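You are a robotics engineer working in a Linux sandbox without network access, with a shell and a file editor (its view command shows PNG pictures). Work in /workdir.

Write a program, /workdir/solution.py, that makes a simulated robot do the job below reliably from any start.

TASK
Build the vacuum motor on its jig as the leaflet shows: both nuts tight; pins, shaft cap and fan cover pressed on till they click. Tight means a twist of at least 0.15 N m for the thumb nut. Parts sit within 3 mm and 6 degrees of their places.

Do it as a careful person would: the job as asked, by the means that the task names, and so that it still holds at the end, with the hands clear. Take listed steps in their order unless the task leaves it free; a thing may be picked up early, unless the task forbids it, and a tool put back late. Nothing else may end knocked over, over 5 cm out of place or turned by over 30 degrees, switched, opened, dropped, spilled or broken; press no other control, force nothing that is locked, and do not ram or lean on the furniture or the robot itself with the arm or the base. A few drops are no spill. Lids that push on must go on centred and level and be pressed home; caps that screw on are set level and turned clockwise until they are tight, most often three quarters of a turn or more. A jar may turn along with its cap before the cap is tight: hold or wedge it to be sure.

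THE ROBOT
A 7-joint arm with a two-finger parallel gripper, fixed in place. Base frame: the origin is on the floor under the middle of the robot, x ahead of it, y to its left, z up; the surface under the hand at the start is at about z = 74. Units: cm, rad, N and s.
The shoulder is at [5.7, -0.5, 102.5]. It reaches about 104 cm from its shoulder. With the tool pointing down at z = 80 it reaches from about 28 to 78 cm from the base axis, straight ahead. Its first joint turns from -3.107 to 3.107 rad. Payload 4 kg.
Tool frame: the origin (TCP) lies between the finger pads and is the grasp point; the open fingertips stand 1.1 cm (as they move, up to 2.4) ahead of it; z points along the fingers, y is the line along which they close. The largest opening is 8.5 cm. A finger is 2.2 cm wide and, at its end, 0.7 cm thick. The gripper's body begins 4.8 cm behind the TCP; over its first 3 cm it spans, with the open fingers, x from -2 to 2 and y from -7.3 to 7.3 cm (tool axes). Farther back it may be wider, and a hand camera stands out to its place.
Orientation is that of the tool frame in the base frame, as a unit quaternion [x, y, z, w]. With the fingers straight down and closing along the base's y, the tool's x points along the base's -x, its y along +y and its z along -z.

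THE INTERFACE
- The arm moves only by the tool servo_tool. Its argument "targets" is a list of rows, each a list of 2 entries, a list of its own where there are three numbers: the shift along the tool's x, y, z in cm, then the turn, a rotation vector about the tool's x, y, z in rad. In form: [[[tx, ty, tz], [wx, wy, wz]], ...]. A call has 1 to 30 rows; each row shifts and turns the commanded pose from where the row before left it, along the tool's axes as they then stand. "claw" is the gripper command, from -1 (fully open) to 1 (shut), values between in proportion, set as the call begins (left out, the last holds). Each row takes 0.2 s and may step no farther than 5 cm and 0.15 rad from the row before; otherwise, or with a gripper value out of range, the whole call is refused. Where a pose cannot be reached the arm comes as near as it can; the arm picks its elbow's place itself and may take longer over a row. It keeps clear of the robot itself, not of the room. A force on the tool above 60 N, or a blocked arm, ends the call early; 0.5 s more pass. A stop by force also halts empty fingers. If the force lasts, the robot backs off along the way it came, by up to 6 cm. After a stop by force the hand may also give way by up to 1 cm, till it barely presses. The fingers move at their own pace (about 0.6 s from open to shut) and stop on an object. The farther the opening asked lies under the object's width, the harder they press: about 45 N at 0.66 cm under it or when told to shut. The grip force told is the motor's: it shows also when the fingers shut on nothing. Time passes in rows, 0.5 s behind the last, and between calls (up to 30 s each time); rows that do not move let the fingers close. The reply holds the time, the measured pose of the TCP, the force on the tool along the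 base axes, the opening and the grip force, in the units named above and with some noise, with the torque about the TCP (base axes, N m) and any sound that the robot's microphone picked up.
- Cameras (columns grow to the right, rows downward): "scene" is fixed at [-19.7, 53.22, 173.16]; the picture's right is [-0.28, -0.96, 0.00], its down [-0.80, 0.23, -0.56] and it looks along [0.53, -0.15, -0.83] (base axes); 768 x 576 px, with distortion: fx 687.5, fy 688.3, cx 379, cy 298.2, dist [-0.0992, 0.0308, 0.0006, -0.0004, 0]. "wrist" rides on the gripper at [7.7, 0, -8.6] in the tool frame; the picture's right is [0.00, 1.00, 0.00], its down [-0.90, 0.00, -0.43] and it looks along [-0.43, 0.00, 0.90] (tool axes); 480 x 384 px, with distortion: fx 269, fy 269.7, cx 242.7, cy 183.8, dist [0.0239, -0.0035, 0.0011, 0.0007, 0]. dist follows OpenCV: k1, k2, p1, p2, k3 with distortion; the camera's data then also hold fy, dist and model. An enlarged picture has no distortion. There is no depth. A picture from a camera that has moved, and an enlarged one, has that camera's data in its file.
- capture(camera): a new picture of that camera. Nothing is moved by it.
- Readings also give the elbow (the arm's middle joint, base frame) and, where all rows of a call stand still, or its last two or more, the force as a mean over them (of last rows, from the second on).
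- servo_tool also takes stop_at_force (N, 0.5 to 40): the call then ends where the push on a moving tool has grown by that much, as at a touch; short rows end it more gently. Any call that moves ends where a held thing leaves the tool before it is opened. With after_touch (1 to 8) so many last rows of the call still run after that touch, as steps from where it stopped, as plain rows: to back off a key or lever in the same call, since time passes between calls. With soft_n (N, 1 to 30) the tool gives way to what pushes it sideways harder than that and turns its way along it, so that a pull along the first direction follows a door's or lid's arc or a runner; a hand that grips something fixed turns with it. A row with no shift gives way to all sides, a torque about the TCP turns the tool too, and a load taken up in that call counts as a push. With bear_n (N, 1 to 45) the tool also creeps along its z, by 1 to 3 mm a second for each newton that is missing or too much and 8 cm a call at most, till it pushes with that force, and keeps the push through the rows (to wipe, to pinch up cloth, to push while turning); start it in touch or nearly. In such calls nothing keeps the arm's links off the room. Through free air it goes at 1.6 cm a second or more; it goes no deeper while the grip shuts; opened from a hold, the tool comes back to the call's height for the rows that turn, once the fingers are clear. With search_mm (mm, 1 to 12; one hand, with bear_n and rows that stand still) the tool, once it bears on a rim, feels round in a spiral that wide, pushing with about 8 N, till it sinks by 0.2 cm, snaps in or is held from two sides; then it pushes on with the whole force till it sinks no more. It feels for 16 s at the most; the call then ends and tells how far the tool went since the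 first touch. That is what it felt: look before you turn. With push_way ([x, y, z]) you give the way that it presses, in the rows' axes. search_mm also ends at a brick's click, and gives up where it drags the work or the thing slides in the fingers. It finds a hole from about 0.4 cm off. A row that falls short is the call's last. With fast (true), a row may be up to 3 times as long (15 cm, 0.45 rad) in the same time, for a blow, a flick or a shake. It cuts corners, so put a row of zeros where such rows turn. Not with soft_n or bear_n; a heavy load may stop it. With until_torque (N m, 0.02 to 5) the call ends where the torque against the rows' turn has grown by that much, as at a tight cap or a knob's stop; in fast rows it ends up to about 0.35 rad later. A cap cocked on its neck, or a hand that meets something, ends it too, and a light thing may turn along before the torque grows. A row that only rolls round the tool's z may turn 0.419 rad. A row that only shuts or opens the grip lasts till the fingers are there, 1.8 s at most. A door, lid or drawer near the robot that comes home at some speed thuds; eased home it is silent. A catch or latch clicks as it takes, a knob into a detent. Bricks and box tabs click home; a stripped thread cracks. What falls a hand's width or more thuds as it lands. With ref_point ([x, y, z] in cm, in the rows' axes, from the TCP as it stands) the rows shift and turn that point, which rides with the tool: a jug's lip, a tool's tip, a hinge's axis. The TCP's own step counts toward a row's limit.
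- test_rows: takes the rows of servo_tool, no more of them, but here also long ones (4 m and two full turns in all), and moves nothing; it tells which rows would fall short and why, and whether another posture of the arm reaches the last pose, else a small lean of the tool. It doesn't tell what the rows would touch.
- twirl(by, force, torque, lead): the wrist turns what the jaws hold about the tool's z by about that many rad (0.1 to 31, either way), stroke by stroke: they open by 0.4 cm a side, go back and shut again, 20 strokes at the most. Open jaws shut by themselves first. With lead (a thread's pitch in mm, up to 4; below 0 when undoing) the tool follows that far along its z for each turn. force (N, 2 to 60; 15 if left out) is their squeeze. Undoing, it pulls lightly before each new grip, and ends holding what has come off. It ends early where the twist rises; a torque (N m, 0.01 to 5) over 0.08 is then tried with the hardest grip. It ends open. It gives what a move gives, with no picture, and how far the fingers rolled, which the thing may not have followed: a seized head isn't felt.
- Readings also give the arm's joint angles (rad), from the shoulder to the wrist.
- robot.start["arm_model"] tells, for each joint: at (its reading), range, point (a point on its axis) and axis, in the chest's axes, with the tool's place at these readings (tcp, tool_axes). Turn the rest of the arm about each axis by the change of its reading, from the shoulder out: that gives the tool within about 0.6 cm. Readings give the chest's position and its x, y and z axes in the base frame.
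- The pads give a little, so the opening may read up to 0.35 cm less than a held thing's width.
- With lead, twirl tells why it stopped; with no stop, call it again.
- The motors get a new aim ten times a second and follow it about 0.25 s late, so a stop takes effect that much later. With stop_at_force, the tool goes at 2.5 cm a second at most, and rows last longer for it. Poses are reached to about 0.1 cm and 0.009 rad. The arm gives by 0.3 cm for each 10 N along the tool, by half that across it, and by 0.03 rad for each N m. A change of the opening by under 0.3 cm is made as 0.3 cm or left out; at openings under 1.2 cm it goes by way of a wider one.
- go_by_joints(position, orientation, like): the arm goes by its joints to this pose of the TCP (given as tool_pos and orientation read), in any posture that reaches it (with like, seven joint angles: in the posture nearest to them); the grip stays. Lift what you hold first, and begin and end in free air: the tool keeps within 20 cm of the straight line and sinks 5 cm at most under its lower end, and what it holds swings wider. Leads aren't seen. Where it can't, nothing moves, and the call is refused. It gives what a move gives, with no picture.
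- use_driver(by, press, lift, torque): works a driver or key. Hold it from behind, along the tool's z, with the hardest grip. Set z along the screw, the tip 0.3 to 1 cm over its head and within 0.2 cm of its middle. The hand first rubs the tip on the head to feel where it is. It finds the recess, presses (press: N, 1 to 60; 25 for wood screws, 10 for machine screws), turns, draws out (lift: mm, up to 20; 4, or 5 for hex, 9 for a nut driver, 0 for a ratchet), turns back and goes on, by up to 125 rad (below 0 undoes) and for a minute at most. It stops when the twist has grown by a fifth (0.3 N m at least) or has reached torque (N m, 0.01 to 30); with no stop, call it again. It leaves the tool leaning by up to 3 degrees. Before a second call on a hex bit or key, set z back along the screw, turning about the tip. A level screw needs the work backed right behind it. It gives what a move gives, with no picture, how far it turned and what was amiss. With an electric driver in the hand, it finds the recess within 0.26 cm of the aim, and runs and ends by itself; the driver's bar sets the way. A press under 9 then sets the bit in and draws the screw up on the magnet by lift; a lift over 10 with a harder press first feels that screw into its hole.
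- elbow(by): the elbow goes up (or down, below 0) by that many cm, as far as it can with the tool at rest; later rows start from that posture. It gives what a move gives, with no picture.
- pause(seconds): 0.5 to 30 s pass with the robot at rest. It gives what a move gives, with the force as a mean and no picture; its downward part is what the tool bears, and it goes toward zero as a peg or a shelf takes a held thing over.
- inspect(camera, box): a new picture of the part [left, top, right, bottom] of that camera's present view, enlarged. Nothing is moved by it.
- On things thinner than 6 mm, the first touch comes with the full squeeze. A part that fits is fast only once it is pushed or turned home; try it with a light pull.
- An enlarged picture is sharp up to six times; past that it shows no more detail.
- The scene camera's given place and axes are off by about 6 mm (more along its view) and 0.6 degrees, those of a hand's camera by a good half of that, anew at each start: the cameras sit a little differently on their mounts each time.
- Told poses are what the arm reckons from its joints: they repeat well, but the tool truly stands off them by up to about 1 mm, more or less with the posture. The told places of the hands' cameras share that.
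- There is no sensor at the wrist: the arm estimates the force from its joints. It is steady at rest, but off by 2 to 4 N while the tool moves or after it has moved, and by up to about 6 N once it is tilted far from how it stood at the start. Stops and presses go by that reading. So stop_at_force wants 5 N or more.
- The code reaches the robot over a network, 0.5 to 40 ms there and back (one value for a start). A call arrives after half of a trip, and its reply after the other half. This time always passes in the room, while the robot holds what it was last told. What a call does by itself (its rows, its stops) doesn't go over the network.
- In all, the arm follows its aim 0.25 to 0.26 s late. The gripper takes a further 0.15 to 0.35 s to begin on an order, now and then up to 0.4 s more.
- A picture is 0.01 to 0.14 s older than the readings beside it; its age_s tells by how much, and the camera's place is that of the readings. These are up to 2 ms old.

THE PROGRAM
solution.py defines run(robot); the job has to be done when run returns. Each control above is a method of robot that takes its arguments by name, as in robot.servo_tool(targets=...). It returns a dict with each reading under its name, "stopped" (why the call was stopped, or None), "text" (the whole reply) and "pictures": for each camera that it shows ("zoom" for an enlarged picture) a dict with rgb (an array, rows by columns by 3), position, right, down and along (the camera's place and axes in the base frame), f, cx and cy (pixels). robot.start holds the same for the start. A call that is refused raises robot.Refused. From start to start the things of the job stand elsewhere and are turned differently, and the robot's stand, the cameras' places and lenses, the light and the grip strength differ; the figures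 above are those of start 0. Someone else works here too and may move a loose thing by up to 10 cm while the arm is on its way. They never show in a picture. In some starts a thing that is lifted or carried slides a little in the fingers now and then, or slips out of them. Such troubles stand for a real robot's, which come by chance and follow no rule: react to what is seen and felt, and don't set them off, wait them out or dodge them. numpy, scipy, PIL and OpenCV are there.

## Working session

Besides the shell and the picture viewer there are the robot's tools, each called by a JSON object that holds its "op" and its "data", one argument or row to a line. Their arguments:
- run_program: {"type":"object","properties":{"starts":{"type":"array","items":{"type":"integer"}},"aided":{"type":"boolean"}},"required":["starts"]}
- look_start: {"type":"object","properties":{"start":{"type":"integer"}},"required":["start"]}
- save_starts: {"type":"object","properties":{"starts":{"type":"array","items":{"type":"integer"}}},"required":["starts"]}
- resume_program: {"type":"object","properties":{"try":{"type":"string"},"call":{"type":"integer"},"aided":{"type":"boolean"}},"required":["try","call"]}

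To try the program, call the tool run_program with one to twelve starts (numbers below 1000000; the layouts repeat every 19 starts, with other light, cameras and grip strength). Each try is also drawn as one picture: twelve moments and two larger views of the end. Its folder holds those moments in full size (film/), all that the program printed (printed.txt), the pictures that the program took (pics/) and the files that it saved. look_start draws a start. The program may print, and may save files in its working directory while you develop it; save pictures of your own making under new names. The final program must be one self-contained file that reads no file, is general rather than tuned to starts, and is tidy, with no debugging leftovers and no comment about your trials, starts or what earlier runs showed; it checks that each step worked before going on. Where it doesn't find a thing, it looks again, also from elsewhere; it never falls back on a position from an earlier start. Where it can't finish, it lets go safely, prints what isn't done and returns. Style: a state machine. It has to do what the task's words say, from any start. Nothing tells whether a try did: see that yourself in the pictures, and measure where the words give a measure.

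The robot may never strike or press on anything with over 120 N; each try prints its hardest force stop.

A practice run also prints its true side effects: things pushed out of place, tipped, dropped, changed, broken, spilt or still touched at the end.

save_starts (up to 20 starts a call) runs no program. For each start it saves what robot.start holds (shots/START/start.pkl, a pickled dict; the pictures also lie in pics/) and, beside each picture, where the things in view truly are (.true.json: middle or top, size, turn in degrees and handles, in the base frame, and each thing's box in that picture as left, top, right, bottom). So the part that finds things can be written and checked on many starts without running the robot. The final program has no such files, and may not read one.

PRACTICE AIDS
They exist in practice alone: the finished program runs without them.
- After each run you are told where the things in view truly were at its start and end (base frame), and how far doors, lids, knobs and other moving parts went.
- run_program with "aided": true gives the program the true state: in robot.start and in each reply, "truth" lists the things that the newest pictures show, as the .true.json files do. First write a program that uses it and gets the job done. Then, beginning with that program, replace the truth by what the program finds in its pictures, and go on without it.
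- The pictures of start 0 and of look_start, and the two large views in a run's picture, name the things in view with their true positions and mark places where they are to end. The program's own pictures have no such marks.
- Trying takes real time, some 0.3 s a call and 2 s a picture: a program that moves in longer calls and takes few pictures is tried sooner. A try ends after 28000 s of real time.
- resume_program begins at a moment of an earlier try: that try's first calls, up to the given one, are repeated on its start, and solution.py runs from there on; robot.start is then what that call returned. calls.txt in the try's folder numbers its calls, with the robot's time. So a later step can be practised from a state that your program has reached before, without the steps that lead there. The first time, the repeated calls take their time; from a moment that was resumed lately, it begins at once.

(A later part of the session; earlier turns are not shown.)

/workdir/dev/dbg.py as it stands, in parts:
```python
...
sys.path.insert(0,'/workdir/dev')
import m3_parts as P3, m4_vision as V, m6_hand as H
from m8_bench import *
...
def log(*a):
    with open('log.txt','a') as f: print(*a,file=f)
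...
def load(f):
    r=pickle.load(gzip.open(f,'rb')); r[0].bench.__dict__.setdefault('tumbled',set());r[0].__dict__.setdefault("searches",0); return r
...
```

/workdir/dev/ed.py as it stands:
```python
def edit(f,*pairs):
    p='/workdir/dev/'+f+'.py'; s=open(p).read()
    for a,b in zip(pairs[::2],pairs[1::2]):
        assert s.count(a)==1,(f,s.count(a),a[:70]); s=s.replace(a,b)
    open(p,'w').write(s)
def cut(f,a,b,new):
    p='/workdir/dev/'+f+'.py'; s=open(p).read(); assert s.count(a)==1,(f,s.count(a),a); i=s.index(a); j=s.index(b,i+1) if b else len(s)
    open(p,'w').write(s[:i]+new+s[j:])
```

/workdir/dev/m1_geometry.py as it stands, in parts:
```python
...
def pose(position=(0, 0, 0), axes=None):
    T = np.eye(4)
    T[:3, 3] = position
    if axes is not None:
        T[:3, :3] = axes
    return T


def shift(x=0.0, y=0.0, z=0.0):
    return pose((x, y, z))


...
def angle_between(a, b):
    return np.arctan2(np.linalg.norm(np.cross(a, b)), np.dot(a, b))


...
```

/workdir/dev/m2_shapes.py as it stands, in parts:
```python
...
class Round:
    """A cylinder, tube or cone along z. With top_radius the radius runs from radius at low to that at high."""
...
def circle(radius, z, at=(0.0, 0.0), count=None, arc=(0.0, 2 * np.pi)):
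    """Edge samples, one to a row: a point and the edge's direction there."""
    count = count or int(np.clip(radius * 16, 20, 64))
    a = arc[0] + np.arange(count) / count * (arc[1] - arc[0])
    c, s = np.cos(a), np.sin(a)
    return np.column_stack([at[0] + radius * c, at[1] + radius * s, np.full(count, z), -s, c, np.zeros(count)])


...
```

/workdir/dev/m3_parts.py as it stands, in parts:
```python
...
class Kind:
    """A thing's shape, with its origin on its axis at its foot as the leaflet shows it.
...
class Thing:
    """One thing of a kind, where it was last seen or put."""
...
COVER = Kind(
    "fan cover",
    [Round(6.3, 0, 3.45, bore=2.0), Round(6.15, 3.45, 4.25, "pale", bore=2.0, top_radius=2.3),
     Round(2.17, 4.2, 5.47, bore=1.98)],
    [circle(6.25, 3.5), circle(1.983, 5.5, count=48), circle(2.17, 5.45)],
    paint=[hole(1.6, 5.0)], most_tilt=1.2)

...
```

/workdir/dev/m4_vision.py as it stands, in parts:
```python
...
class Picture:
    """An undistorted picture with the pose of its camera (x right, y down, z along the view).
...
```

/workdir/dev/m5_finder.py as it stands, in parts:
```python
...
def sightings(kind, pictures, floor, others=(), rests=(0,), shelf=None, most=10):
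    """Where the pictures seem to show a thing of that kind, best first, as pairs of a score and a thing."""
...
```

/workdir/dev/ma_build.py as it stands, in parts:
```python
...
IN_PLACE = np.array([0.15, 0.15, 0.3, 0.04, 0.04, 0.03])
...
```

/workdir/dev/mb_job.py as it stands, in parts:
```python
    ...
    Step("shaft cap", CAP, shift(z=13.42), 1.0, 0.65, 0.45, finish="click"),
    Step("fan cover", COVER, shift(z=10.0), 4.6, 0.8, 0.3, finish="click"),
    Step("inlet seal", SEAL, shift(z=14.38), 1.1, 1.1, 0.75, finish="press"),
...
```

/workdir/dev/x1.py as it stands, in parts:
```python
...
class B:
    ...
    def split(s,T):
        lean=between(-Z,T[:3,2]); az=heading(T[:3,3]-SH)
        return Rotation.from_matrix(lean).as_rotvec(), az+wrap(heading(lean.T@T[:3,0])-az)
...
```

View /tmp/v/f.png

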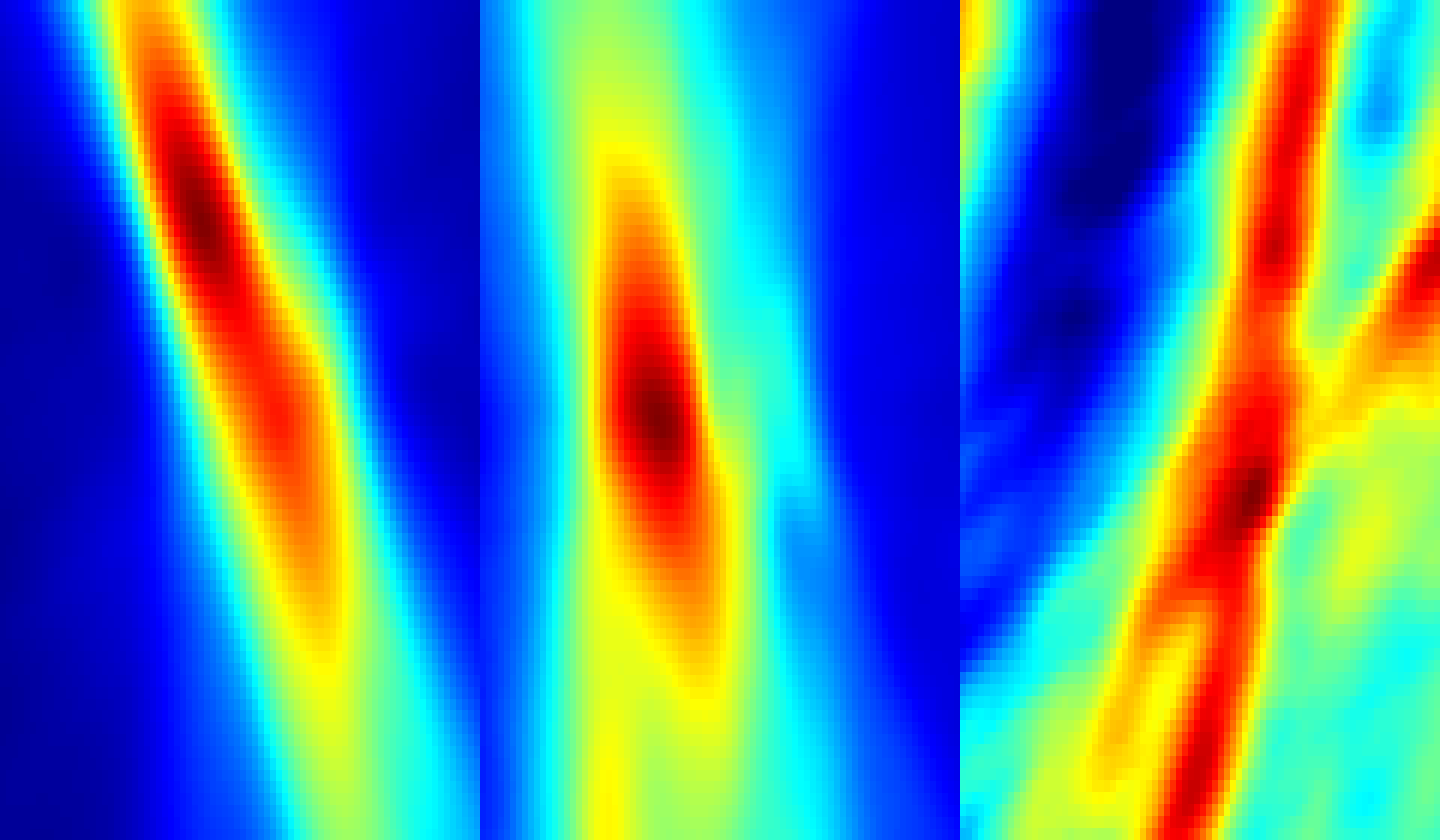

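```bash
cd /workdir/dev; cat m2_shapes.py | sed -n 1,98p; cat > _t2.py <<'EOF'
from dbg import *
G=pickle.load(open('/tmp/covers.pkl','rb'))
def kind(edges,solids=None):
    K=Kind.__new__(Kind); K.__dict__.update(COVER.__dict__); K.edges=np.vstack(edges)
    if solids: K.solids=solids
    return K
S=[Round(6.29,0,3.5,bore=2.0),Round(6.29,3.5,3.83,bore=2.0,top_radius=6.13),Round(6.13,3.83,4.3,"pale",bore=2.0,top_radius=2.3),Round(2.17,4.2,5.47,bore=1.98)]
M={'old':COVER,'a':kind([circle(6.135,3.83),circle(1.985,5.5,count=48),circle(2.17,5.45)],S),
'b':kind([circle(6.135,3.83),circle(6.29,3.5),circle(1.985,5.5,count=48),circle(2.17,5.45)],S),
'c':kind([circle(6.135,3.83),circle(1.985,5.5,count=48)],S)}
R={k:[] for k in M}
for name,kd,T,D in G:
    if len(D)<2: continue
    P=[Picture(*d) for d in D]; s=name+' '+kd[0]
    for m,K in M.items():
        if kd=='examine':
            T2,b=fit(Thing(K,T),P,IN_PLACE); s+=' | %s z %.2f tilt %.3f b %.2f'%(m,T2[2,3],angle_between(T2[:3,2],Z),b)
        else:
            A=[fit(Thing(K,T),[p],np.array([.2,.2,.002,0,0,0])) for p in (P[0],P[-1])]; d=(A[1][0]-A[0][0])[:2,3]
            s+=' | %s %.3f %.3f b %.2f %.2f'%(m,*d,A[0][1],A[1][1]); R[m].append(d)
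    print(s)
print({k:np.sqrt(np.mean(np.square(v))).round(3) for k,v in R.items()})
EOF
./py _t2.py
```

```text
from m1_geometry import *


# ---------------------------------------------------------------- shapes

class Round:
    """A cylinder, tube or cone along z. With top_radius the radius runs from radius at low to that at high."""

    def __init__(self, radius, low, high, colour=None, bore=0.0, at=(0.0, 0.0), top_radius=None):
        self.radius, self.low, self.high, self.colour, self.bore, self.at = radius, low, high, colour, bore, at
        self.slope = 0.0 if top_radius is None else (top_radius - radius) / (high - low)

    def distance(self, points):
        r = np.hypot(points[..., 0] - self.at[0], points[..., 1] - self.at[1])
        z = points[..., 2]
        side = (r - self.radius - self.slope * (z - self.low)) / np.hypot(1.0, self.slope)
        if self.bore:
            side = np.maximum(side, self.bore - r)
        return corner_distance(side, np.maximum(self.low - z, z - self.high))

    def skin(self):
        """Points spread over its outside."""
        heights = np.linspace(self.low, self.high, 2 + int((self.high - self.low) / 0.8))
        rings = [(self.radius + self.slope * (z - self.low), z) for z in heights]
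        rings += [(r, z) for radius, z in (rings[0], rings[-1]) for r in np.arange(self.bore + 0.01, radius, 1.0)]
        return np.vstack([circle(r, z, self.at, 4 * int(3 + 1.5 * r))[:, :3] for r, z in rings])


class Box:
    """A box between the given limits, with its upright corners rounded."""

    def __init__(self, xs, ys, zs, colour=None, corner=0.0):
        limits = np.sort(np.array([xs, ys, zs], float), axis=1)
        self.middle, self.half = limits.mean(1), (limits[:, 1] - limits[:, 0]) / 2
        self.colour, self.corner = colour, corner

    def distance(self, points):
        over = np.abs(points - self.middle) - self.half
        side = corner_distance(over[..., 0] + self.corner, over[..., 1] + self.corner) - self.corner
        return corner_distance(side, over[..., 2])

    def skin(self, spacing=0.8):
        """Points spread over its outside."""
        grid = np.stack(np.meshgrid(*[np.linspace(-1, 1, 2 + int(2 * h / spacing)) for h in self.half]), -1)
        points = grid[np.abs(grid).max(-1) == 1] * self.half
        core = np.clip(points[:, :2], self.corner - self.half[:2], self.half[:2] - self.corner)
        out = points[:, :2] - core
        points[:, :2] = core + out * np.minimum(1, self.corner / (np.linalg.norm(out, axis=1)[:, None] + 1e-9))
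        return self.middle + points


def corner_distance(a, b):
    return np.hypot(np.maximum(a, 0), np.maximum(b, 0)) + np.minimum(np.maximum(a, b), 0)


def distance_to(solids, points):
    """Signed distance from each point to the nearest of the solids."""
    return np.min([solid.distance(points) for solid in solids], axis=0)


def circle(radius, z, at=(0.0, 0.0), count=None, arc=(0.0, 2 * np.pi)):
    """Edge samples, one to a row: a point and the edge's direction there."""
    count = count or int(np.clip(radius * 16, 20, 64))
    a = arc[0] + np.arange(count) / count * (arc[1] - arc[0])
    c, s = np.cos(a), np.sin(a)
    return np.column_stack([at[0] + radius * c, at[1] + radius * s, np.full(count, z), -s, c, np.zeros(count)])


def line(start, end, count=None):
    start, end = np.array(start, float), np.array(end, float)
    count = count or int(np.clip(np.linalg.norm(end - start) * 4, 5, 24))
    along = ((np.arange(count) + 0.5) / count)[:, None]
    return np.hstack([start + along * (end - start), np.tile(unit(end - start), (count, 1))])


def rectangle(xs, ys, z, corner=0.0):
    """The straight parts of a level rectangle's sides."""
    (x0, x1), (y0, y1) = sorted(xs), sorted(ys)
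    return np.vstack([line((x0 + corner, y, z), (x1 - corner, y, z)) for y in (y0, y1)]
                     + [line((x, y0 + corner, z), (x, y1 - corner, z)) for x in (x0, x1)])


def both_ways(edges):
    """The edges and their copy half a turn round z."""
    edges = np.vstack(edges)
    return np.vstack([edges, edges * [-1, -1, 1, -1, -1, 1]])


def placed(T, edges):
    return np.hstack([carry(T, edges[:, :3]), edges[:, 3:] @ T[:3, :3].T])


def flanks(cylinder, eye):
    """The two straight outlines of a cylinder as it is seen from eye."""
    offset = eye[:2] - cylinder.at
    half = np.arccos(min(1.0, cylinder.radius / max(np.linalg.norm(offset), 1e-6)))
    sides = [np.append(cylinder.at, 0) + cylinder.radius * level(heading(offset) + s * half) for s in (-1, 1)]
    return np.vstack([line(p + Z * cylinder.low, p + Z * cylinder.high, 10) for p in sides])
037_start29 f0924_405 e | old z 85.62 tilt 0.027 b 0.68 | a z 85.56 tilt 0.004 b 0.79 | b z 85.55 tilt 0.005 b 0.73 | c z 85.56 tilt 0.004 b 0.87
037_start29 f0943_412 e | old z 85.44 tilt 0.029 b 0.68 | a z 85.39 tilt 0.004 b 0.78 | b z 85.38 tilt 0.006 b 0.72 | c z 85.39 tilt 0.004 b 0.87
037_start30 f0748_350 e | old z 85.66 tilt 0.020 b 0.58 | a z 85.54 tilt 0.003 b 0.68 | b z 85.54 tilt 0.004 b 0.68 | c z 85.54 tilt 0.004 b 0.79
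037_start30 f0764_357 e | old z 85.50 tilt 0.011 b 0.57 | a z 85.41 tilt 0.002 b 0.66 | b z 85.41 tilt 0.004 b 0.67 | c z 85.40 tilt 0.003 b 0.77
038_start32 f0811_342 e | old z 85.60 tilt 0.015 b 0.60 | a z 85.53 tilt 0.004 b 0.68 | b z 85.54 tilt 0.004 b 0.68 | c z 85.53 tilt 0.004 b 0.78
038_start32 f0828_349 e | old z 85.49 tilt 0.014 b 0.56 | a z 85.44 tilt 0.006 b 0.70 | b z 85.44 tilt 0.005 b 0.69 | c z 85.44 tilt 0.004 b 0.79
038_start33 f0708_313 e | old z 85.61 tilt 0.014 b 0.64 | a z 85.54 tilt 0.006 b 0.69 | b z 85.55 tilt 0.007 b 0.69 | c z 85.54 tilt 0.004 b 0.77
038_start33 f0725_320 e | old z 85.51 tilt 0.013 b 0.62 | a z 85.43 tilt 0.008 b 0.66 | b z 85.45 tilt 0.008 b 0.67 | c z 85.43 tilt 0.005 b 0.77
038_start34 f0825_353 e | old z 85.68 tilt 0.014 b 0.62 | a z 85.56 tilt 0.016 b 0.75 | b z 85.56 tilt 0.015 b 0.71 | c z 85.56 tilt 0.016 b 0.85
038_start34 f0851_360 e | old z 85.69 tilt 0.017 b 0.62 | a z 85.57 tilt 0.018 b 0.76 | b z 85.57 tilt 0.017 b 0.72 | c z 85.57 tilt 0.017 b 0.86
038_start34 f0876_367 e | old z 85.60 tilt 0.016 b 0.60 | a z 85.51 tilt 0.004 b 0.69 | b z 85.52 tilt 0.005 b 0.68 | c z 85.51 tilt 0.005 b 0.78
038_start34 f0896_374 e | old z 85.48 tilt 0.016 b 0.60 | a z 85.41 tilt 0.004 b 0.69 | b z 85.41 tilt 0.005 b 0.69 | c z 85.41 tilt 0.004 b 0.78
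038_start35 f0742_320 e | old z 85.66 tilt 0.010 b 0.60 | a z 85.53 tilt 0.007 b 0.67 | b z 85.54 tilt 0.005 b 0.65 | c z 85.53 tilt 0.006 b 0.76
038_start35 f0757_327 e | old z 85.53 tilt 0.015 b 0.58 | a z 85.37 tilt 0.004 b 0.67 | b z 85.38 tilt 0.004 b 0.65 | c z 85.37 tilt 0.004 b 0.77
039_start42 f0875_358 r | old -0.192 -0.050 b 0.77 0.44 | a -0.194 -0.059 b 0.79 0.43 | b -0.411 -0.068 b 0.76 0.55 | c -0.376 0.007 b 0.86 0.64
039_start42 f0911_368 r | old -0.063 0.019 b 0.78 0.74 | a -0.083 0.000 b 0.83 0.76 | b -0.070 -0.001 b 0.81 0.76 | c -0.084 0.003 b 0.89 0.94
039_start55 f0790_336 r | old -0.061 -0.020 b 0.81 0.71 | a -0.014 -0.016 b 0.81 0.74 | b -0.065 -0.008 b 0.77 0.72 | c -0.007 0.018 b 0.96 0.87
039_start55 f0810_345 e | old z 85.71 tilt 0.010 b 0.61 | a z 85.64 tilt 0.020 b 0.74 | b z 85.64 tilt 0.020 b 0.72 | c z 85.64 tilt 0.020 b 0.85
039_start55 f0835_352 e | old z 85.80 tilt 0.008 b 0.57 | a z 85.61 tilt 0.021 b 0.70 | b z 85.60 tilt 0.017 b 0.70 | c z 85.61 tilt 0.019 b 0.79
039_start55 f0859_359 e | old z 85.54 tilt 0.016 b 0.56 | a z 85.50 tilt 0.006 b 0.71 | b z 85.50 tilt 0.004 b 0.70 | c z 85.49 tilt 0.003 b 0.83
039_start55 f0879_366 e | old z 85.47 tilt 0.012 b 0.59 | a z 85.41 tilt 0.007 b 0.72 | b z 85.42 tilt 0.007 b 0.70 | c z 85.41 tilt 0.005 b 0.82
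039_start59 f0760_321 r | old -0.097 0.002 b 0.78 0.77 | a -0.057 0.002 b 0.84 0.74 | b -0.057 0.002 b 0.82 0.78 | c -0.052 0.001 b 0.93 0.92
039_start59 f0781_330 e | old z 85.66 tilt 0.017 b 0.62 | a z 85.59 tilt 0.008 b 0.69 | b z 85.60 tilt 0.009 b 0.68 | c z 85.59 tilt 0.007 b 0.78
039_start59 f0800_337 e | old z 85.53 tilt 0.017 b 0.59 | a z 85.47 tilt 0.005 b 0.67 | b z 85.47 tilt 0.007 b 0.67 | c z 85.46 tilt 0.005 b 0.77
040_start46 f0774_331 r | old -0.078 -0.024 b 0.79 0.75 | a -0.032 -0.021 b 0.85 0.72 | b -0.020 -0.024 b 0.81 0.71 | c -0.027 -0.022 b 0.92 0.92
040_start46 f0795_340 e | old z 85.61 tilt 0.011 b 0.60 | a z 85.53 tilt 0.004 b 0.70 | b z 85.53 tilt 0.004 b 0.69 | c z 85.53 tilt 0.005 b 0.81
040_start46 f0814_347 e | old z 85.50 tilt 0.014 b 0.59 | a z 85.42 tilt 0.008 b 0.70 | b z 85.43 tilt 0.007 b 0.68 | c z 85.42 tilt 0.006 b 0.79
040_start47 f0721_304 r | old -0.127 0.005 b 0.80 0.76 | a -0.070 0.006 b 0.85 0.74 | b -0.070 0.005 b 0.81 0.75 | c -0.067 0.003 b 0.96 0.94
040_start47 f0742_313 e | old z 85.63 tilt 0.026 b 0.55 | a z 85.51 tilt 0.007 b 0.71 | b z 85.51 tilt 0.007 b 0.69 | c z 85.51 tilt 0.006 b 0.81
040_start47 f0758_320 e | old z 85.48 tilt 0.019 b 0.57 | a z 85.43 tilt 0.008 b 0.71 | b z 85.43 tilt 0.007 b 0.70 | c z 85.42 tilt 0.005 b 0.81
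040_start50 f0748_331 r | old -0.037 0.092 b 0.78 0.73 | a -0.041 0.064 b 0.80 0.74 | b -0.020 0.060 b 0.80 0.75 | c -0.017 0.049 b 0.87 0.93
040_start50 f0766_338 r | old 0.031 -0.074 b 0.76 0.53 | a 0.025 -0.079 b 0.78 0.64 | b 0.025 -0.075 b 0.75 0.59 | c 0.023 -0.075 b 0.89 0.76
040_start50 f0786_347 e | old z 85.67 tilt 0.010 b 0.62 | a z 85.60 tilt 0.019 b 0.69 | b z 85.60 tilt 0.018 b 0.68 | c z 85.59 tilt 0.018 b 0.77
040_start50 f0813_354 e | old z 85.65 tilt 0.024 b 0.64 | a z 85.59 tilt 0.039 b 0.70 | b z 85.58 tilt 0.037 b 0.69 | c z 85.58 tilt 0.038 b 0.80
040_start50 f0816_360 r | old 0.070 -0.067 b 0.60 0.51 | a 0.156 -0.047 b 0.65 0.52 | b 0.155 -0.007 b 0.60 0.46 | c 0.153 -0.037 b 0.72 0.62
040_start50 f0836_369 e | old z 85.69 tilt 0.023 b 0.58 | a z 85.55 tilt 0.012 b 0.58 | b z 85.55 tilt 0.008 b 0.58 | c z 85.55 tilt 0.011 b 0.64
040_start50 f0853_376 e | old z 85.52 tilt 0.027 b 0.58 | a z 85.38 tilt 0.008 b 0.63 | b z 85.38 tilt 0.007 b 0.63 | c z 85.38 tilt 0.010 b 0.69
040_start56 f0807_333 r | old -0.037 0.031 b 0.79 0.62 | a -0.008 0.042 b 0.84 0.83 | b 0.000 0.044 b 0.82 0.81 | c -0.004 0.041 b 0.93 0.86
040_start56 f0826_340 r | old -0.015 -0.081 b 0.79 0.57 | a -0.005 -0.040 b 0.82 0.70 | b -0.008 -0.035 b 0.76 0.65 | c -0.010 -0.036 b 0.95 0.84
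040_start56 f0846_349 e | old z 85.60 tilt 0.014 b 0.63 | a z 85.53 tilt 0.009 b 0.68 | b z 85.54 tilt 0.012 b 0.69 | c z 85.53 tilt 0.009 b 0.78
040_start56 f0867_356 e | old z 85.49 tilt 0.013 b 0.65 | a z 85.42 tilt 0.008 b 0.67 | b z 85.43 tilt 0.011 b 0.69 | c z 85.42 tilt 0.008 b 0.77
040_start64 f0925_389 r | old -0.054 -0.086 b 0.70 0.61 | a -0.033 -0.088 b 0.82 0.65 | b -0.015 -0.090 b 0.80 0.65 | c -0.019 -0.090 b 0.88 0.65
040_start64 f0945_394 r | old -0.025 -0.055 b 0.80 0.72 | a -0.027 -0.049 b 0.80 0.71 | b -0.025 -0.050 b 0.83 0.74 | c -0.028 -0.044 b 0.96 0.92
040_start64 f0966_404 e | old z 85.57 tilt 0.010 b 0.62 | a z 85.52 tilt 0.006 b 0.67 | b z 85.51 tilt 0.010 b 0.66 | c z 85.51 tilt 0.005 b 0.76
040_start64 f0982_411 e | old z 85.42 tilt 0.011 b 0.58 | a z 85.36 tilt 0.005 b 0.65 | b z 85.36 tilt 0.008 b 0.66 | c z 85.36 tilt 0.004 b 0.76
{'old': np.float64(0.071), 'a': np.float64(0.066), 'b': np.float64(0.096), 'c': np.float64(0.089)}
```

```bash
cd /workdir/dev; cat > _e.py <<'EOF'
from ed import *
edit("m3_parts", '''    [Round(6.3, 0, 3.45, bore=2.0), Round(6.15, 3.45, 4.25, "pale", bore=2.0, top_radius=2.3),
     Round(2.17, 4.2, 5.47, bore=1.98)],
    [circle(6.25, 3.5), circle(1.983, 5.5, count=48), circle(2.17, 5.45)],
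''','''    [Round(6.29, 0, 3.5, bore=2.0), Round(6.13, 3.5, 3.8, bore=2.0),
     Round(6.1, 3.8, 4.25, "pale", bore=2.0, top_radius=2.3), Round(2.17, 4.2, 5.47, bore=1.98)],
    [circle(6.135, 3.83), circle(1.985, 5.5, count=48)],
''')
edit("mb_job",'COVER, shift(z=10.0), 4.6, 0.8, 0.3,','COVER, shift(z=9.93), 4.6, 0.85, 0.35,')
EOF
./py _e.py; cat m5_finder.py | sed -n 1,234p
```

```text
from m4_vision import *


# ---------------------------------------------------------------- finding things

class Likeness:
    """What a thing looks like from above in one of its rests: spots of each colour, spots beside it, and edges."""

    def __init__(self, kind, rest):
        self.kind, self.rest = kind, rest
        self.cell = np.clip(kind.radius / 22, 0.07, 0.3)
        span = np.arange(-kind.radius - 1, kind.radius + 1, self.cell)
        heights = np.arange(carry(rest, kind.skin)[:, 2].max() + 0.005, 0, -0.07)
        grid = np.stack(np.meshgrid(span, span, heights, indexing="ij"), -1)
        own = carry(inverse(rest), grid)
        shapes = kind.paint + kind.solids
        within = np.stack([shape.distance(own) <= 0.03 for shape in shapes], -1)
        covered, first = within.any((2, 3)), within.any(3).argmax(2)
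        rows, columns = np.indices(first.shape)
        tops = grid[rows, columns, first]
        names = np.array([shape.colour or "" for shape in shapes])[within[rows, columns, first].argmax(2)]
        self.spots = {}
        for name in sorted(set(names[covered]) - {""}):
            depth = ndimage.distance_transform_edt(covered & (names == name))
            if depth.max() * self.cell >= 0.2:
                self.spots[name] = thinned(tops[depth >= min(0.6 * depth.max(), 0.5 / self.cell)], 20)
        gap, nearest = ndimage.distance_transform_edt(~covered, return_indices=True)
        beside = np.dstack([tops[..., :2], tops[nearest[0], nearest[1], 2] * 0.7])
        self.beside = thinned(beside[np.abs(gap * self.cell - 0.6) < self.cell], 24)
        eye = np.array([0.01, 0.0, 500.0])
        edges = kind.outline(carry(inverse(rest), eye))
        edges = thinned(edges[in_sight(carry(rest, edges[:, :3]), eye, [Thing(kind, rest)])], 60)
        self.edges = placed(rest, edges)
        self.edges = self.edges[np.abs(self.edges[:, 5]) < 0.7]
        self.pace = np.clip(kind.radius / 9, 0.2, 0.7)
        self.period = kind.period if abs(rest[2, 2]) > 0.99 else 2 * np.pi
        count = int(self.period * min(kind.radius / self.pace / 1.6, 5))
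        self.yaws = np.linspace(0, self.period, max(count, 1), endpoint=False)

    def colouring(self, picture, places, beside=True):
        """How well the picture's colours suit the thing at each of the places (poses of the floor under it)."""
        def share(name, spots):
            points = np.einsum("kij,nj->kni", places[:, :3, :3], spots) + places[:, None, :3, 3]
            return picture.read(picture.colours[name], picture.project(points), 0.6).mean(1)

        shares = [share(name, spots) + 0.05 for name, spots in self.spots.items()]
        return np.prod(shares, axis=0) ** (1 / len(shares)) * (ramp(share("mat", self.beside), 0.1, 0.6) if beside else 1)

    def scan(self, picture, floor, shelf):
        """The likeliest places in one picture, with their scores: on the mat, or on top of the thing shelf."""
        rays = (np.array([(0, 0), (1, 0), (0, 1), (1, 1)]) * picture.size - picture.centre) / picture.f
        rays = np.column_stack([rays, np.ones(4)]) @ picture.eye[:3, :3].T
        seen = picture.eye[:3, 3] + rays * ((floor - picture.eye[2, 3]) / np.minimum(rays[:, 2], -0.4))[:, None]
        seen, beside = (shelf.skin, False) if shelf else (seen, True)
        xs, ys = (np.arange(seen[:, k].min(), seen[:, k].max(), self.pace) for k in (0, 1))
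        grid = np.stack(np.meshgrid(xs, ys, [floor]), -1).reshape(-1, 3)
        grid = grid[picture.inside(picture.project(grid + Z * self.edges[:, 2].mean()), 6)]
        grid = grid[shelf.distance(grid) < 0.1] if shelf else grid
        for name, spots in self.spots.items():
            grid = grid[self.has_near(picture, name, grid, spots)]
        if not len(grid):
            return []
        best = []
        for yaw in self.yaws:
            places = np.tile(spin(Z, yaw), (len(grid), 1, 1))
            places[:, :3, 3] = grid
            scores = self.colouring(picture, places, beside)
            places, scores = places[scores > 0.25], scores[scores > 0.25]
            if len(places):
                points = carry(spin(Z, yaw), self.edges[:, :3]) + places[:, None, :3, 3]
                normals = picture.normals(points[len(points) // 2], carry(spin(Z, yaw), self.edges[:, 3:]))
                blur = 0.5 * self.pace * picture.scale(grid.mean(0))
                pixels = picture.project(points)
                shown = np.maximum(picture.inside(pixels).mean(1), 0.4)
                scores = scores * picture.agreement(pixels, normals, blur).mean(1) / shown ** 0.6
                best += [(scores[k], places[k]) for k in np.argsort(-scores)[:25] if scores[k] > 0.06]
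        return best

    def has_near(self, picture, name, grid, spots):
        """Whether that colour shows near enough to each grid point for the thing to be there."""
        size = 2 * int(np.linalg.norm(spots[:, :2], axis=1).min() * picture.scale(grid.mean(0)) + 2) + 1 if len(grid) else 1
        layer = cv2.dilate(picture.colours[name].astype(np.float32), np.ones((min(size, 201),) * 2, np.uint8))
        return picture.read(layer, picture.project(grid + Z * spots[:, 2].mean())) > 0.3


def thinned(rows, count):
    return rows[np.unique(np.linspace(0, len(rows) - 1, count).astype(int))] if len(rows) else rows


@lru_cache(None)
def likeness_of(kind, index):
    return Likeness(kind, kind.rests[index])


def sightings(kind, pictures, floor, others=(), rests=(0,), shelf=None, most=10):
    """Where the pictures seem to show a thing of that kind, best first, as pairs of a score and a thing."""
    guesses = [(score, place, likeness_of(kind, index)) for index in rests for picture in pictures
               for score, place in likeness_of(kind, index).scan(picture, floor, shelf)]
    tried, found = [], []
    for _, place, likeness in sorted(guesses, key=lambda guess: -guess[0]):
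        thing = Thing(kind, place @ likeness.rest)
        if len(tried) == most:
            break
        turns = [abs(wrap(heading(place[:3, 0]) - heading(old[:3, 0]), likeness.period or 0.1))
                 for old, same in tried if same is likeness and apart(place, old) < 0.5 * kind.radius]
        if len(turns) > 1 or (turns and turns[0] < 0.4):
            continue
        if any(overlap(thing, other) for other in others):
            continue
        tried.append((place, likeness))
        shots = best_shots(thing, pictures)
        yaw = 0.15 * (len(likeness.yaws) > 1)
        thing.pose, borne = fit(thing, shots, (0.4, 0.4, 0.03, 0, 0, yaw), others)
        under = (thing.pose @ inverse(likeness.rest))[None]
        colouring = max(likeness.colouring(shot, under, not shelf)[0] for shot in shots)
        found.append((borne * colouring * exposure(thing, shots, others), thing))
    return sorted(found, key=lambda pair: -pair[0])


def exposure(thing, pictures, others):
    """1 for a thing in plain sight, down to 0 for one that the others hide so far that a few edges of theirs would pass
    for it."""
    points = thinned(thing.skin, 40)
    return ramp(np.mean([in_sight(points, picture.eye[:3, 3], others).mean() for picture in pictures]), 0.35, 0.7)


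def overlap(one, other):
    """Whether two things would stand in each other, so that one of them can't be there."""
    if np.linalg.norm(one.middle - other.middle) > one.kind.radius + other.kind.radius:
        return False
    small, large = sorted((one, other), key=lambda thing: thing.kind.radius)
    return np.mean(large.distance(small.skin) < 0.05) > 0.3 or np.linalg.norm(one.middle - other.middle) < 1.0


def best_shots(thing, pictures):
    """The one or two pictures that show the most of the thing, and from most nearly above."""
    def merit(picture):
        way = picture.eye[:3, 3] - thing.middle
        return picture.inside(picture.project(thing.skin)).mean() + 0.3 * unit(way)[2]

    ranked = sorted(pictures, key=merit, reverse=True)
    return [picture for picture in ranked[:2] if merit(picture) > merit(ranked[0]) - 0.15]


# ---------------------------------------------------------------- finding a thing that has tumbled

TUMBLE_PACE = 0.24
VIVID = (BEARING, PIN, NUT, SPACER, CAP, SEAL)


def attitudes(kind):
    """All the ways in which a thing of that kind may be turned, a small angle apart."""
    tilts = np.arccos(np.linspace(1, -1, int(4 * np.pi / TUMBLE_PACE ** 2)))
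    rolls = np.linspace(0, kind.period, 1 + int(kind.period / TUMBLE_PACE), endpoint=False)
    return [spin(Z, 2.4 * k) @ spin(Y, tilt) @ spin(Z, roll)
            for k, tilt in enumerate(tilts[tilts <= kind.most_tilt]) for roll in rolls]


@lru_cache(1000)
def edges_from(kind, way):
    """Some of the edges that a thing shows from that direction in its own axes, measured from its middle."""
    eye = kind.middle + 30 * unit(way)
    edges = kind.outline(eye)
    edges = edges[np.abs(edges[:, 3:] @ unit(way)) < 0.9]
    return placed(pose(-kind.middle), thinned(edges[in_sight(edges[:, :3], eye, [Thing(kind, UPRIGHT)])], 48))


def tint_of(kind, picture):
    """How much each pixel is of one of the kind's own colours."""
    names = {shape.colour for shape in kind.solids + kind.paint} - {None, "dark", "hole"}
    names = names & {"red", "blue", "warm"} or names
    return np.max([picture.colours[name] for name in names], axis=0).astype(np.float32)


def coloured_fit(thing, pictures, spread, others):
    """As fit; but where a vivid thing's colour doesn't show beside its edges, they are those of something else."""
    place, borne = fit(thing, pictures, spread, others)
    shares = [[0.0]]
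    for picture in pictures if thing.kind in VIVID else ():
        layer = cv2.dilate(tint_of(thing.kind, picture), np.ones((1 + int(0.5 * picture.scale(thing.middle)),) * 2))
        points = carry(place, shown_edges(Thing(thing.kind, place), picture, others)[:, :3])
        shares.append(picture.read(layer, picture.project(points)) > 0.4)
    return place, borne if thing.kind not in VIVID or np.concatenate(shares).mean() > 0.55 else 0.0


def spots_for(kind, pictures, point, reach, pace, others, floor):
    """The places round the point where the middle of a thing might be: its colour shows, and something bears it."""
    span = np.arange(-reach, reach + pace, pace)
    spots = point + np.stack(np.meshgrid(span, span, span[point[2] + span > floor + 0.3]), -1).reshape(-1, 3)
    shown = 0
    for picture in pictures:
        layer = cv2.dilate(tint_of(kind, picture), np.ones((1 + int(1.8 * kind.radius * picture.scale(point)),) * 2))
        shown = shown + (picture.read(layer, picture.project(spots)) > 0.4)
    spots = spots[shown >= min(len(pictures), 2)]
    room = np.min([spots[:, 2] - floor] + [other.distance(spots) for other in others
                                           if other.distance(point) < 1.8 * reach + kind.radius], axis=0)
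    return spots[(room < 0.8 * kind.radius + pace) & (room > (0.25 if kind.radius < 3 else -1.0))]


def hunt(kind, pictures, point, reach, others, floor):
    """Looks round the point for a thing that may lie anyhow and on anything, in pictures from several sides.
    Gives its likeliest pose and the share of its edges that the pictures bear out."""
    pace, guesses = np.clip(kind.radius / 8, 0.2, 0.7), []
    spots = thinned(spots_for(kind, pictures, point, reach, pace, others, floor), 25000)
    views = [(picture, picture.inside(picture.project(spots))) for picture in pictures]
    counts = np.maximum(sum(inside for _, inside in views), min(len(pictures), 2))
    for axes in attitudes(kind) if len(spots) else ():
        scores = np.zeros(len(spots))
        above = spots[:, 2] + carry(axes, kind.skin - kind.middle)[:, 2].min() > floor - 1.5 * pace
        for picture, inside in views:
            way = tuple(np.round(5 * unit((picture.eye[:3, 3] - point) @ axes[:3, :3])))
            edges, chosen = placed(axes, edges_from(kind, way)), inside & above
            if len(edges) and chosen.any():
                scores[chosen] += picture.agreement(picture.project(spots[chosen, None] + edges[:, :3]),
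                                                    picture.normals(point + edges[:, :3], edges[:, 3:]),
                                                    0.5 * pace * picture.scale(point)).sum(1) / max(len(edges), 30)
        best = np.argmax(scores / counts)
        guesses.append((scores[best] / counts[best], pose(spots[best]) @ axes @ pose(-kind.middle)))
    found = [(UPRIGHT, 0.0)]
    for _, place in sorted(guesses, key=lambda guess: -guess[0])[:24]:
        for spread in ([pace] * 3 + [0.15] * 3, [0.1] * 3 + [0.04] * 3):
            place, borne = coloured_fit(Thing(kind, place), pictures, spread, others)
        skin = carry(place, kind.skin)
        if skin[:, 2].min() > floor - 0.3 and all(np.mean(other.distance(skin) < -0.3) < 0.3 for other in others):
            found.append((place, borne * exposure(Thing(kind, place), pictures, others)))
    return max(found, key=lambda pair: pair[1])


def at_rest(thing, floor):
    """The nearest pose in which the thing lies on the floor in one of its rests."""
    kind, up = thing.kind, thing.pose[2, :3]
    ups = [(rest @ spin(Z, roll))[2, :3] for rest in kind.rests for roll in np.arange(0, 2 * np.pi, kind.period or 0.02)]
    axes = thing.pose[:3, :3] @ between(max(ups, key=up.dot), up)
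    return shift(*thing.middle[:2], floor) @ kind.settled(pose(axes=axes))
```

```bash
cd /workdir/dev; cat m8_bench.py
```

```text
from m7_arm import *


# ---------------------------------------------------------------- what is known of the bench

LARGE = (BRACKET, IMPELLER, COVER, FRAME, STATOR, ROTOR, SEAL)
SMALL = (HOLDER, HOLDER, BEARING, BEARING, NUT, NUT, SPACER, COLLAR, CAP, PIN, PIN)
FAINT, LIKELY, SEEN, MADE_OUT = 0.15, 0.22, 0.35, 0.45
HALVES = ((15, 10, 265, 210), (215, 10, 465, 210))
FINGERS_BOX = (60, 180, 420, 384)
RINGS = ([(40, 42, 0.0), (60, 42, 0.0), (84, 46, 0.4)], [(93, 48, 0.5), (70, 42, 0.1), (49, 42, 0.0)])
FARTHEST_LEFT = 1.3
EASY_POSTURE = (0.25, 0.0, 1.6, 0.0, 1.25)
MAP_CORNER, MAP_SIZE, MAP_CELL = np.array([-60.0, -120.0]), (380, 480), 0.5
TABLE_TOP = 74.0
CELLS = np.dstack([np.moveaxis(np.indices(MAP_SIZE), 0, -1) * MAP_CELL + MAP_CORNER, np.full(MAP_SIZE, TABLE_TOP)])


class Bench:
    """Keeps track of the fixtures, the loose parts and the parts that are built in."""

    def __init__(self, arm):
        self.arm, self.floor = arm, TABLE_TOP
        self.jig = self.stand = self.leaflet = None
        self.loose, self.built, self.missing = [], [], list(LARGE + SMALL)
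        self.ghosts, self.shunned, self.merits, self.tumbled = [], [], {}, set()
        self.table = np.zeros(MAP_SIZE, bool)

    def things(self, but=None):
        return [thing for thing in [self.jig, self.stand, self.leaflet] + self.built + self.loose
                if thing not in (None, but)]

    # ------------------------------------------------------------ getting about

    def route(self, goal, lifts):
        """Poses and joint angles that take the hand, and what it holds, from over its place to over the goal."""
        arm, things = self.arm, self.things(but=self.arm.held)

        def free(tool, margin):
            load = arm.held and Thing(arm.held.kind, tool @ inverse(arm.pose) @ arm.held.pose)
            if load and (gap_between(load, things, margin) < margin or load.skin[:, 2].min() < self.floor + margin):
                return False
            return clearance(tool, arm.opening, things, self.floor + margin, margin) >= margin

        for margin in (2.0, 0.6):
            for lift in lifts:
                height = max(min(arm.aim[2, 3], self.floor + 20), goal[2, 3]) + lift
                up, over = (raised(tool, max(height - tool[2, 3], 0)) for tool in (arm.aim, goal))
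                first = arm.joints + joints_for(up, arm.joints) - joints_for(arm.aim, arm.joints)
                across, angles = joint_path(up, first, over, joints_for(over, joints_for(goal)))
                ends = straight_path(up, arm.aim, 2.0)[:-1] + straight_path(over, goal, 2.0)[:-1]
                if all(free(tool, margin) for tool in across[1:]) and all(free(tool, 0.01) for tool in ends):
                    return across, angles
        return None, None

    def travel(self, goal, detours=2):
        """Goes up, across and down to the goal: by rows where the arm is at ease, else by its joints. Where there is
        no such way, it goes by an easy posture near the robot, first on its own side, then on the goal's."""
        arm = self.arm
        for attempt, lifts in enumerate(((-50, -6, 0, 3, 6, 10, 14, 19, 25), (3, 6, 10, 14, 19, 25), (12, 18, 25))):
            across, angles = self.route(goal, lifts)
            if across is None and detours:
                bearing, *_, roll = arm.joints if detours > 1 else joints_for(goal)
                self.travel(tool_at([bearing, *EASY_POSTURE, np.clip(roll, -2.0, 2.0)]), 0)
                return self.travel(goal, detours - 1)
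            if across is None:
                raise Trouble("the arm finds no way there")
            if not attempt and angles[:, 5].min() > 0.5 and abs(angles[0, 2]) < 0.45:
                stopped = arm.run(rows_through([arm.aim] + across + [goal]))
            else:
                stopped = apart(arm.aim, across[0]) > 0.1 and arm.move(across[0], within=2.0)
                legs = 1 + int(np.abs(angles[-1] - angles[0])[:6].max() / 0.9)
                marks = np.linspace(0, len(across) - 1, legs + 1).round().astype(int)
                for first, last in zip(marks, marks[1:]):
                    stopped = stopped or arm.swing(across[first + 1:last + 1], angles[last])
                stopped = stopped or (apart(arm.aim, goal) > 0.1 and arm.move(goal))
            if not stopped and apart(arm.pose, goal) < 0.6:
                return
        raise Trouble("the arm does not get there")

    def can_look_from(self, tool):
        joints, things = joints_for(tool), self.things(but=self.arm.held)
        return slack(joints) > 0 and joints[5] > 0.2 and clearance(tool, self.arm.opening, things, self.floor + 2, 2) >= 2

    def view(self, point, distance, swing=0.0, slant=0.0):
        """Takes the camera to where it looks at the point, as nearly in the way asked as arm and room allow."""
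        bearing = heading(point - SHOULDER)
        ways = [(abs(more) + abs(aside) * 0.6 + back / 25, more, aside, back) for back in (0, 6, 14)
                for more in (0, 0.15, 0.3, 0.45, 0.6, 0.8, -0.2) for aside in (0, -0.4, 0.4, -0.9, 0.9, -1.5, 1.5)]
        for _, more, aside, back in sorted(ways):
            tool = self.arm.view_pose(point, distance + back, bearing + np.clip(swing + aside, -2.2, 2.2), slant + more)
            if self.can_look_from(tool):
                return self.travel(tool)
        raise Trouble("the camera can't get there")

    def outlooks(self, thing):
        """The close views that can be had of the thing: a cost, the way from it to the camera and the tool's pose."""
        arm, bearing, found = self.arm, heading(thing.middle - SHOULDER), []
        points, distance = carry(thing.pose, thinned(thing.kind.edges, 40)[:, :3]), 19 + 1.1 * thing.kind.radius
        for swing in (0.0, -0.7, 0.7, -1.4, 1.4, -2.1, 2.1):
            for slant in (-0.3, 0.0, 0.25, 0.5, 0.75, 1.0):
                for back in (0, 7, 15):
                    tool = arm.view_pose(thing.middle, distance + back, bearing + swing, slant)
                    if self.can_look_from(tool):
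                        eye = (tool @ arm.mount)[:3, 3]
                        cost = 0.12 * abs(swing) + back / 20 + 0.5 * max(0.6 - joints_for(tool)[5], 0)
                        found.append((cost, in_sight(points, eye, self.things(but=thing) + [thing]).mean(), eye, tool))
                        break
        if not found:
            raise Trouble(f"the camera can't get to the {thing.kind.name}")
        most = max(shown for _, shown, _, _ in found) + 0.01
        return [(cost + 2 * (1 - shown / most), unit(eye - thing.middle), tool) for cost, shown, eye, tool in found]

    # ------------------------------------------------------------ looking over the whole bench

    def sweep(self, offset=0.0):
        """Pictures of the table from arcs round the robot."""
        stops, pictures = [], []
        for k, bearing in enumerate(np.arange(FARTHEST_LEFT - offset, -1.6, -0.46)):
            for radius, distance, slant in RINGS[k % 2]:
                point = SHOULDER * [1, 1, 0] + radius * level(bearing) + self.floor * Z
                if np.linalg.norm(CELLS[self.table] - point, axis=1).min(initial=np.inf) < 5:
                    stops.append((point, distance, 0.0, slant))
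        for stop in stops:
            try:
                self.view(*stop)
            except Trouble:
                continue
            pictures += [self.arm.picture(box=box) for box in HALVES]
        return [picture for picture in pictures if np.mean(picture.colours["mat"] > 0.5) > 0.1]

    def map_table(self, pictures):
        """Finds the table's outline from where the mat shows."""
        mat = np.any([picture.read(picture.colours["mat"], picture.project(CELLS)) > 0.6 for picture in pictures], axis=0)
        labels, count = ndimage.label(ndimage.binary_opening(mat, iterations=3))
        largest = labels == 1 + np.argmax(np.bincount(labels.ravel(), minlength=count + 2)[1:])
        outline = cv2.convexHull(np.argwhere(largest)[:, ::-1].astype(np.int32))
        self.table = cv2.fillConvexPoly(np.zeros(MAP_SIZE, np.uint8), outline, 1) > 0

    def find_leaflet(self, picture):
        """Finds the leaflet, which the arm has to keep clear of, by its outline and by the mat before its foot."""
        feet, best = CELLS[::3, ::3].reshape(-1, 1, 3), (0.0, None)
        face, outline = thinned(LEAFLET.skin, 30), rectangle((-21.1, 21.1), (0, 30), 0)[::2]
        for yaw in np.arange(0, 2 * np.pi, 0.08):
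            place, before = spin(Z, yaw) @ LEAFLET_TILT, carry(spin(Z, yaw), line((-20, -3, 0), (20, -3, 0), 8)[:, :3])
            near = feet[picture.read(picture.colours["mat"], picture.project(feet + before)).mean(1) > 0.4]
            near = near[picture.read(picture.colours["mat"], picture.project(near + carry(place, face)), 1).mean(1) < 0.3]
            if len(near):
                points = near + carry(place, outline[:, :3])
                normals = picture.normals(points, carry(place, outline[:, 3:]))
                scores = picture.agreement(picture.project(points), normals, 2.5).mean(1)
                best = max(best, (scores.max(), pose(near[scores.argmax(), 0]) @ place), key=lambda pair: pair[0])
        if best[0] > LIKELY:
            self.leaflet = Thing(LEAFLET, best[1])
            self.leaflet.pose, _ = fit(self.leaflet, [picture], (1.0, 1.0, 0.1, 0, 0, 0.04))

    def find_fixtures(self, pictures):
        for name, kind in (("jig", JIG), ("stand", STAND)):
            found = sightings(kind, pictures, self.floor, self.things())
            if getattr(self, name) is None and found and found[0][0] > LIKELY:
                setattr(self, name, found[0][1])
        return self.jig is not None and self.stand is not None

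    def find_missing(self, pictures, fallen=False, least=LIKELY):
        """Looks in the pictures for the parts whose places aren't known; with fallen, however they may lie.

        Small parts look much alike, so they vie for each place, first also with those not yet seen from close by."""
        small = list(dict.fromkeys(SMALL))
        for group, contest in [([kind], False) for kind in LARGE] + [(small, True), (small, False)]:
            found, settled = [], [thing for thing in self.things() if not (contest and thing in self.merits)]
            for kind in (kind for kind in group if kind in self.missing):
                rests = range(len(kind.rests)) if fallen else (0,)
                found += sightings(kind, pictures, self.floor, settled, rests)
                if fallen or kind.radius < 2:
                    for shelf, height in self.shelves():
                        found += sightings(kind, pictures, height, settled, rests, shelf)
            found = [(score * thing.kind.radius ** 0.3, thing) for score, thing in found if score > least]
            for merit, thing in sorted(found, key=lambda pair: -pair[0]):
                self.enter(thing, merit)

    def enter(self, thing, merit):
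        """Takes a sighting for a missing part, unless its place is better explained otherwise."""
        taken = self.things() + [ghost for ghost in self.ghosts if ghost.kind is thing.kind]
        rivals = [other for other in taken if overlap(thing, other)]
        if thing.kind in self.missing and all(other.kind is not thing.kind and self.merits.get(other, np.inf) < merit - 0.1
                                              for other in rivals):
            for other in rivals:
                self.lose(other)
            self.missing.remove(thing.kind)
            self.loose.append(thing)
            if thing.kind in SMALL:
                self.merits[thing] = merit

    def lose(self, thing):
        """Takes note that the part isn't where it was thought to be."""
        self.loose.remove(thing)
        self.missing.append(thing.kind)

    def review(self, pictures, least=LIKELY):
        """Brings what is known of the loose parts in line with new pictures."""
        for thing in list(self.loose):
            shots = [shot for shot in best_shots(thing, pictures) if shot.inside(shot.project(thing.skin)).all()
                     and in_sight(thing.skin, shot.eye[:3, 3], self.things(but=thing) + [shot.hand]).mean() > 0.7]
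            if shots and fit(thing, shots, (0.2, 0.2, 0.03, 0, 0, 0.05), self.things())[1] < LIKELY:
                self.lose(thing)
        known = set(self.loose)
        self.find_missing(pictures, True, least)
        self.tumbled |= set(self.loose) - known

    def comb(self, kind, point, offset):
        """Looks for a missing part in ever more thorough ways, and pauses after each: on flat places round the point,
        if there is one; there again, however faintly it shows; leaning on things there; all over the table."""
        if point is not None:
            point, pictures = np.append(point[:2], self.floor), []
            for swing, slant in ((0.0, 0.0), (1.5, 0.2), (-1.5, 0.2)):
                self.view(point, 38, swing, slant)
                pictures += [self.arm.picture(box=box) for box in HALVES]
                yield self.review(pictures[-2:])
            yield self.review(pictures, FAINT)
            place, borne = hunt(kind, pictures, point + Z * 6, 9.0, self.things(), self.floor)
            if borne > SEEN:
                thing = Thing(kind, place)
                self.tumbled.add(thing)
                yield self.enter(thing, 1.0)
        yield self.review(self.sweep(offset))

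    def shelves(self):
        """The flat things on which a small part may lie, each with the height of its top."""
        tops = {JIG: PLATE_TOP, STAND: 3.15, FRAME: 0.6, BRACKET: 2.08, IMPELLER: 1.0}
        return [(thing, thing.pose[2, 3] + tops[thing.kind]) for thing in self.things() if thing.kind in tops]

    def calibrate(self, earlier):
        """Looks at the fingers, and at the jig from several sides, which tells both where the jig is and how the
        camera sits on the hand; puts the earlier pictures right."""
        arm, jig, pictures, fingers = self.arm, self.jig, [], []
        arm.open_to(WIDEST)
        for swing, slant in ((1.7, 0.0), (1.0, 0.5), (0.0, 0.35), (0.0, -0.3), (-1.0, 0.5), (-1.7, 0.0)):
            self.view(jig.middle, 29, swing, slant)
            pictures.append(arm.picture_of(jig, 1.2))
            if slant <= 0:
                fingers.append(arm.picture(box=FINGERS_BOX))
        arm.settle_mount(fingers)
        for picture in pictures:
            picture.eye = picture.eye @ arm.mount_error
        pivot = carry(inverse(arm.mount @ arm.mount_error), BETWEEN_PADS)
        jig.pose, lean = fit_mount(jig, pictures, self.things(), pivot)
        arm.mount_error, self.floor = arm.mount_error @ lean, jig.pose[2, 3]
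        for picture in earlier:
            picture.eye = picture.eye @ arm.mount_error
        self.stand.pose[2, 3] = self.floor
        self.stand.pose, _ = fit(self.stand, best_shots(self.stand, earlier), (0.5, 0.5, 0, 0, 0, 0.1), self.things())
```

```bash
cd /workdir/dev; cat > _t.py <<'EOF'
from dbg import *
import glob
for d in sorted(glob.glob('../runs/039_start*')+glob.glob('../runs/040_start*')+glob.glob('../runs/038_start*')):
    f=sorted(glob.glob(d+'/fits/find*.pkl'))
    if not f: continue
    P,things,missing,floor=pickle.load(open(f[0],'rb'))
    r=sightings(COVER,P,floor,things)
    tr=[l for l in open(d+'/log.txt') if l.startswith('FIT') and 'fan cover' in l][:1]
    print(d[8:],[(round(s,2),t.pose[:2,3].round(1).tolist()) for s,t in r[:3]],tr and tr[0].split('borne')[1][:32])
EOF
./py _t.py
```

```text
038_start32 [(np.float64(0.94), [90.5, -9.6]), (np.float64(0.2), [42.9, 60.9]), (np.float64(0.13), [30.4, 39.6])]  0.77 [90.524 -9.693 73.987] yaw
038_start33 [(np.float64(0.96), [81.7, -20.6]), (np.float64(0.23), [32.5, 53.8]), (np.float64(0.21), [24.7, 33.8])]  0.76 [ 81.571 -20.513  73.962] 
038_start34 [(np.float64(0.91), [85.6, 4.1]), (np.float64(0.23), [21.6, 41.3]), (np.float64(0.2), [36.0, 65.0])]  0.81 [85.519  4.135 73.99 ] yaw
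038_start35 [(np.float64(0.84), [100.0, 13.1]), (np.float64(0.35), [41.5, 50.2]), (np.float64(0.21), [26.1, 45.7])]  0.70 [100.035  13.02   73.974] 
038_start36 [(np.float64(0.92), [82.1, 21.6]), (np.float64(0.22), [8.8, 52.5]), (np.float64(0.15), [20.7, 40.1])] []
039_start37 [(np.float64(0.77), [97.6, 7.9]), (np.float64(0.2), [42.1, 60.4]), (np.float64(0.15), [22.4, 53.6])] []
039_start42 [(np.float64(0.82), [97.6, 19.8]), (np.float64(0.23), [36.9, 56.0]), (np.float64(0.15), [13.1, 27.1])]  0.77 [97.603 19.801 74.002] yaw
039_start44 [(np.float64(0.88), [89.0, 14.7]), (np.float64(0.19), [28.0, 59.2]), (np.float64(0.19), [21.6, 43.5])] []
039_start45 [(np.float64(0.86), [105.0, 12.7]), (np.float64(0.25), [42.4, 57.1]), (np.float64(0.21), [26.1, 36.7])] []
039_start55 [(np.float64(0.94), [82.1, 21.6]), (np.float64(0.24), [31.7, 67.3]), (np.float64(0.2), [8.8, 52.7])]  0.80 [82.083 21.531 73.96 ] yaw
039_start59 [(np.float64(0.89), [93.4, 7.2]), (np.float64(0.39), [44.3, 56.8]), (np.float64(0.28), [23.7, 37.9])]  0.78 [93.351  7.127 74.026] yaw
040_start46 [(np.float64(0.95), [89.7, 5.5]), (np.float64(0.22), [38.7, 61.4]), (np.float64(0.16), [20.9, 34.9])]  0.78 [89.653  5.558 73.998] yaw
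040_start47 [(np.float64(0.92), [89.1, 10.6]), (np.float64(0.38), [27.8, 61.1]), (np.float64(0.2), [14.4, 49.9])]  0.80 [89.064 10.638 73.986] yaw
040_start50 [(np.float64(0.69), [98.6, 17.3]), (np.float64(0.33), [16.3, 39.5]), (np.float64(0.13), [44.3, 53.3])]  0.78 [98.663 17.092 74.03 ] yaw
040_start56 [(np.float64(0.86), [97.5, 8.4]), (np.float64(0.23), [40.6, 60.8]), (np.float64(0.17), [22.2, 53.8])]  0.79 [97.565  8.26  73.974] yaw
040_start63 [(np.float64(0.9), [89.2, 14.6]), (np.float64(0.16), [22.6, 43.4]), (np.float64(0.1), [28.5, 29.2])] []
040_start64 [(np.float64(0.86), [104.9, 12.8]), (np.float64(0.25), [25.9, 36.8]), (np.float64(0.16), [31.4, 11.6])]  0.69 [104.85   12.718  73.96 ] 
```

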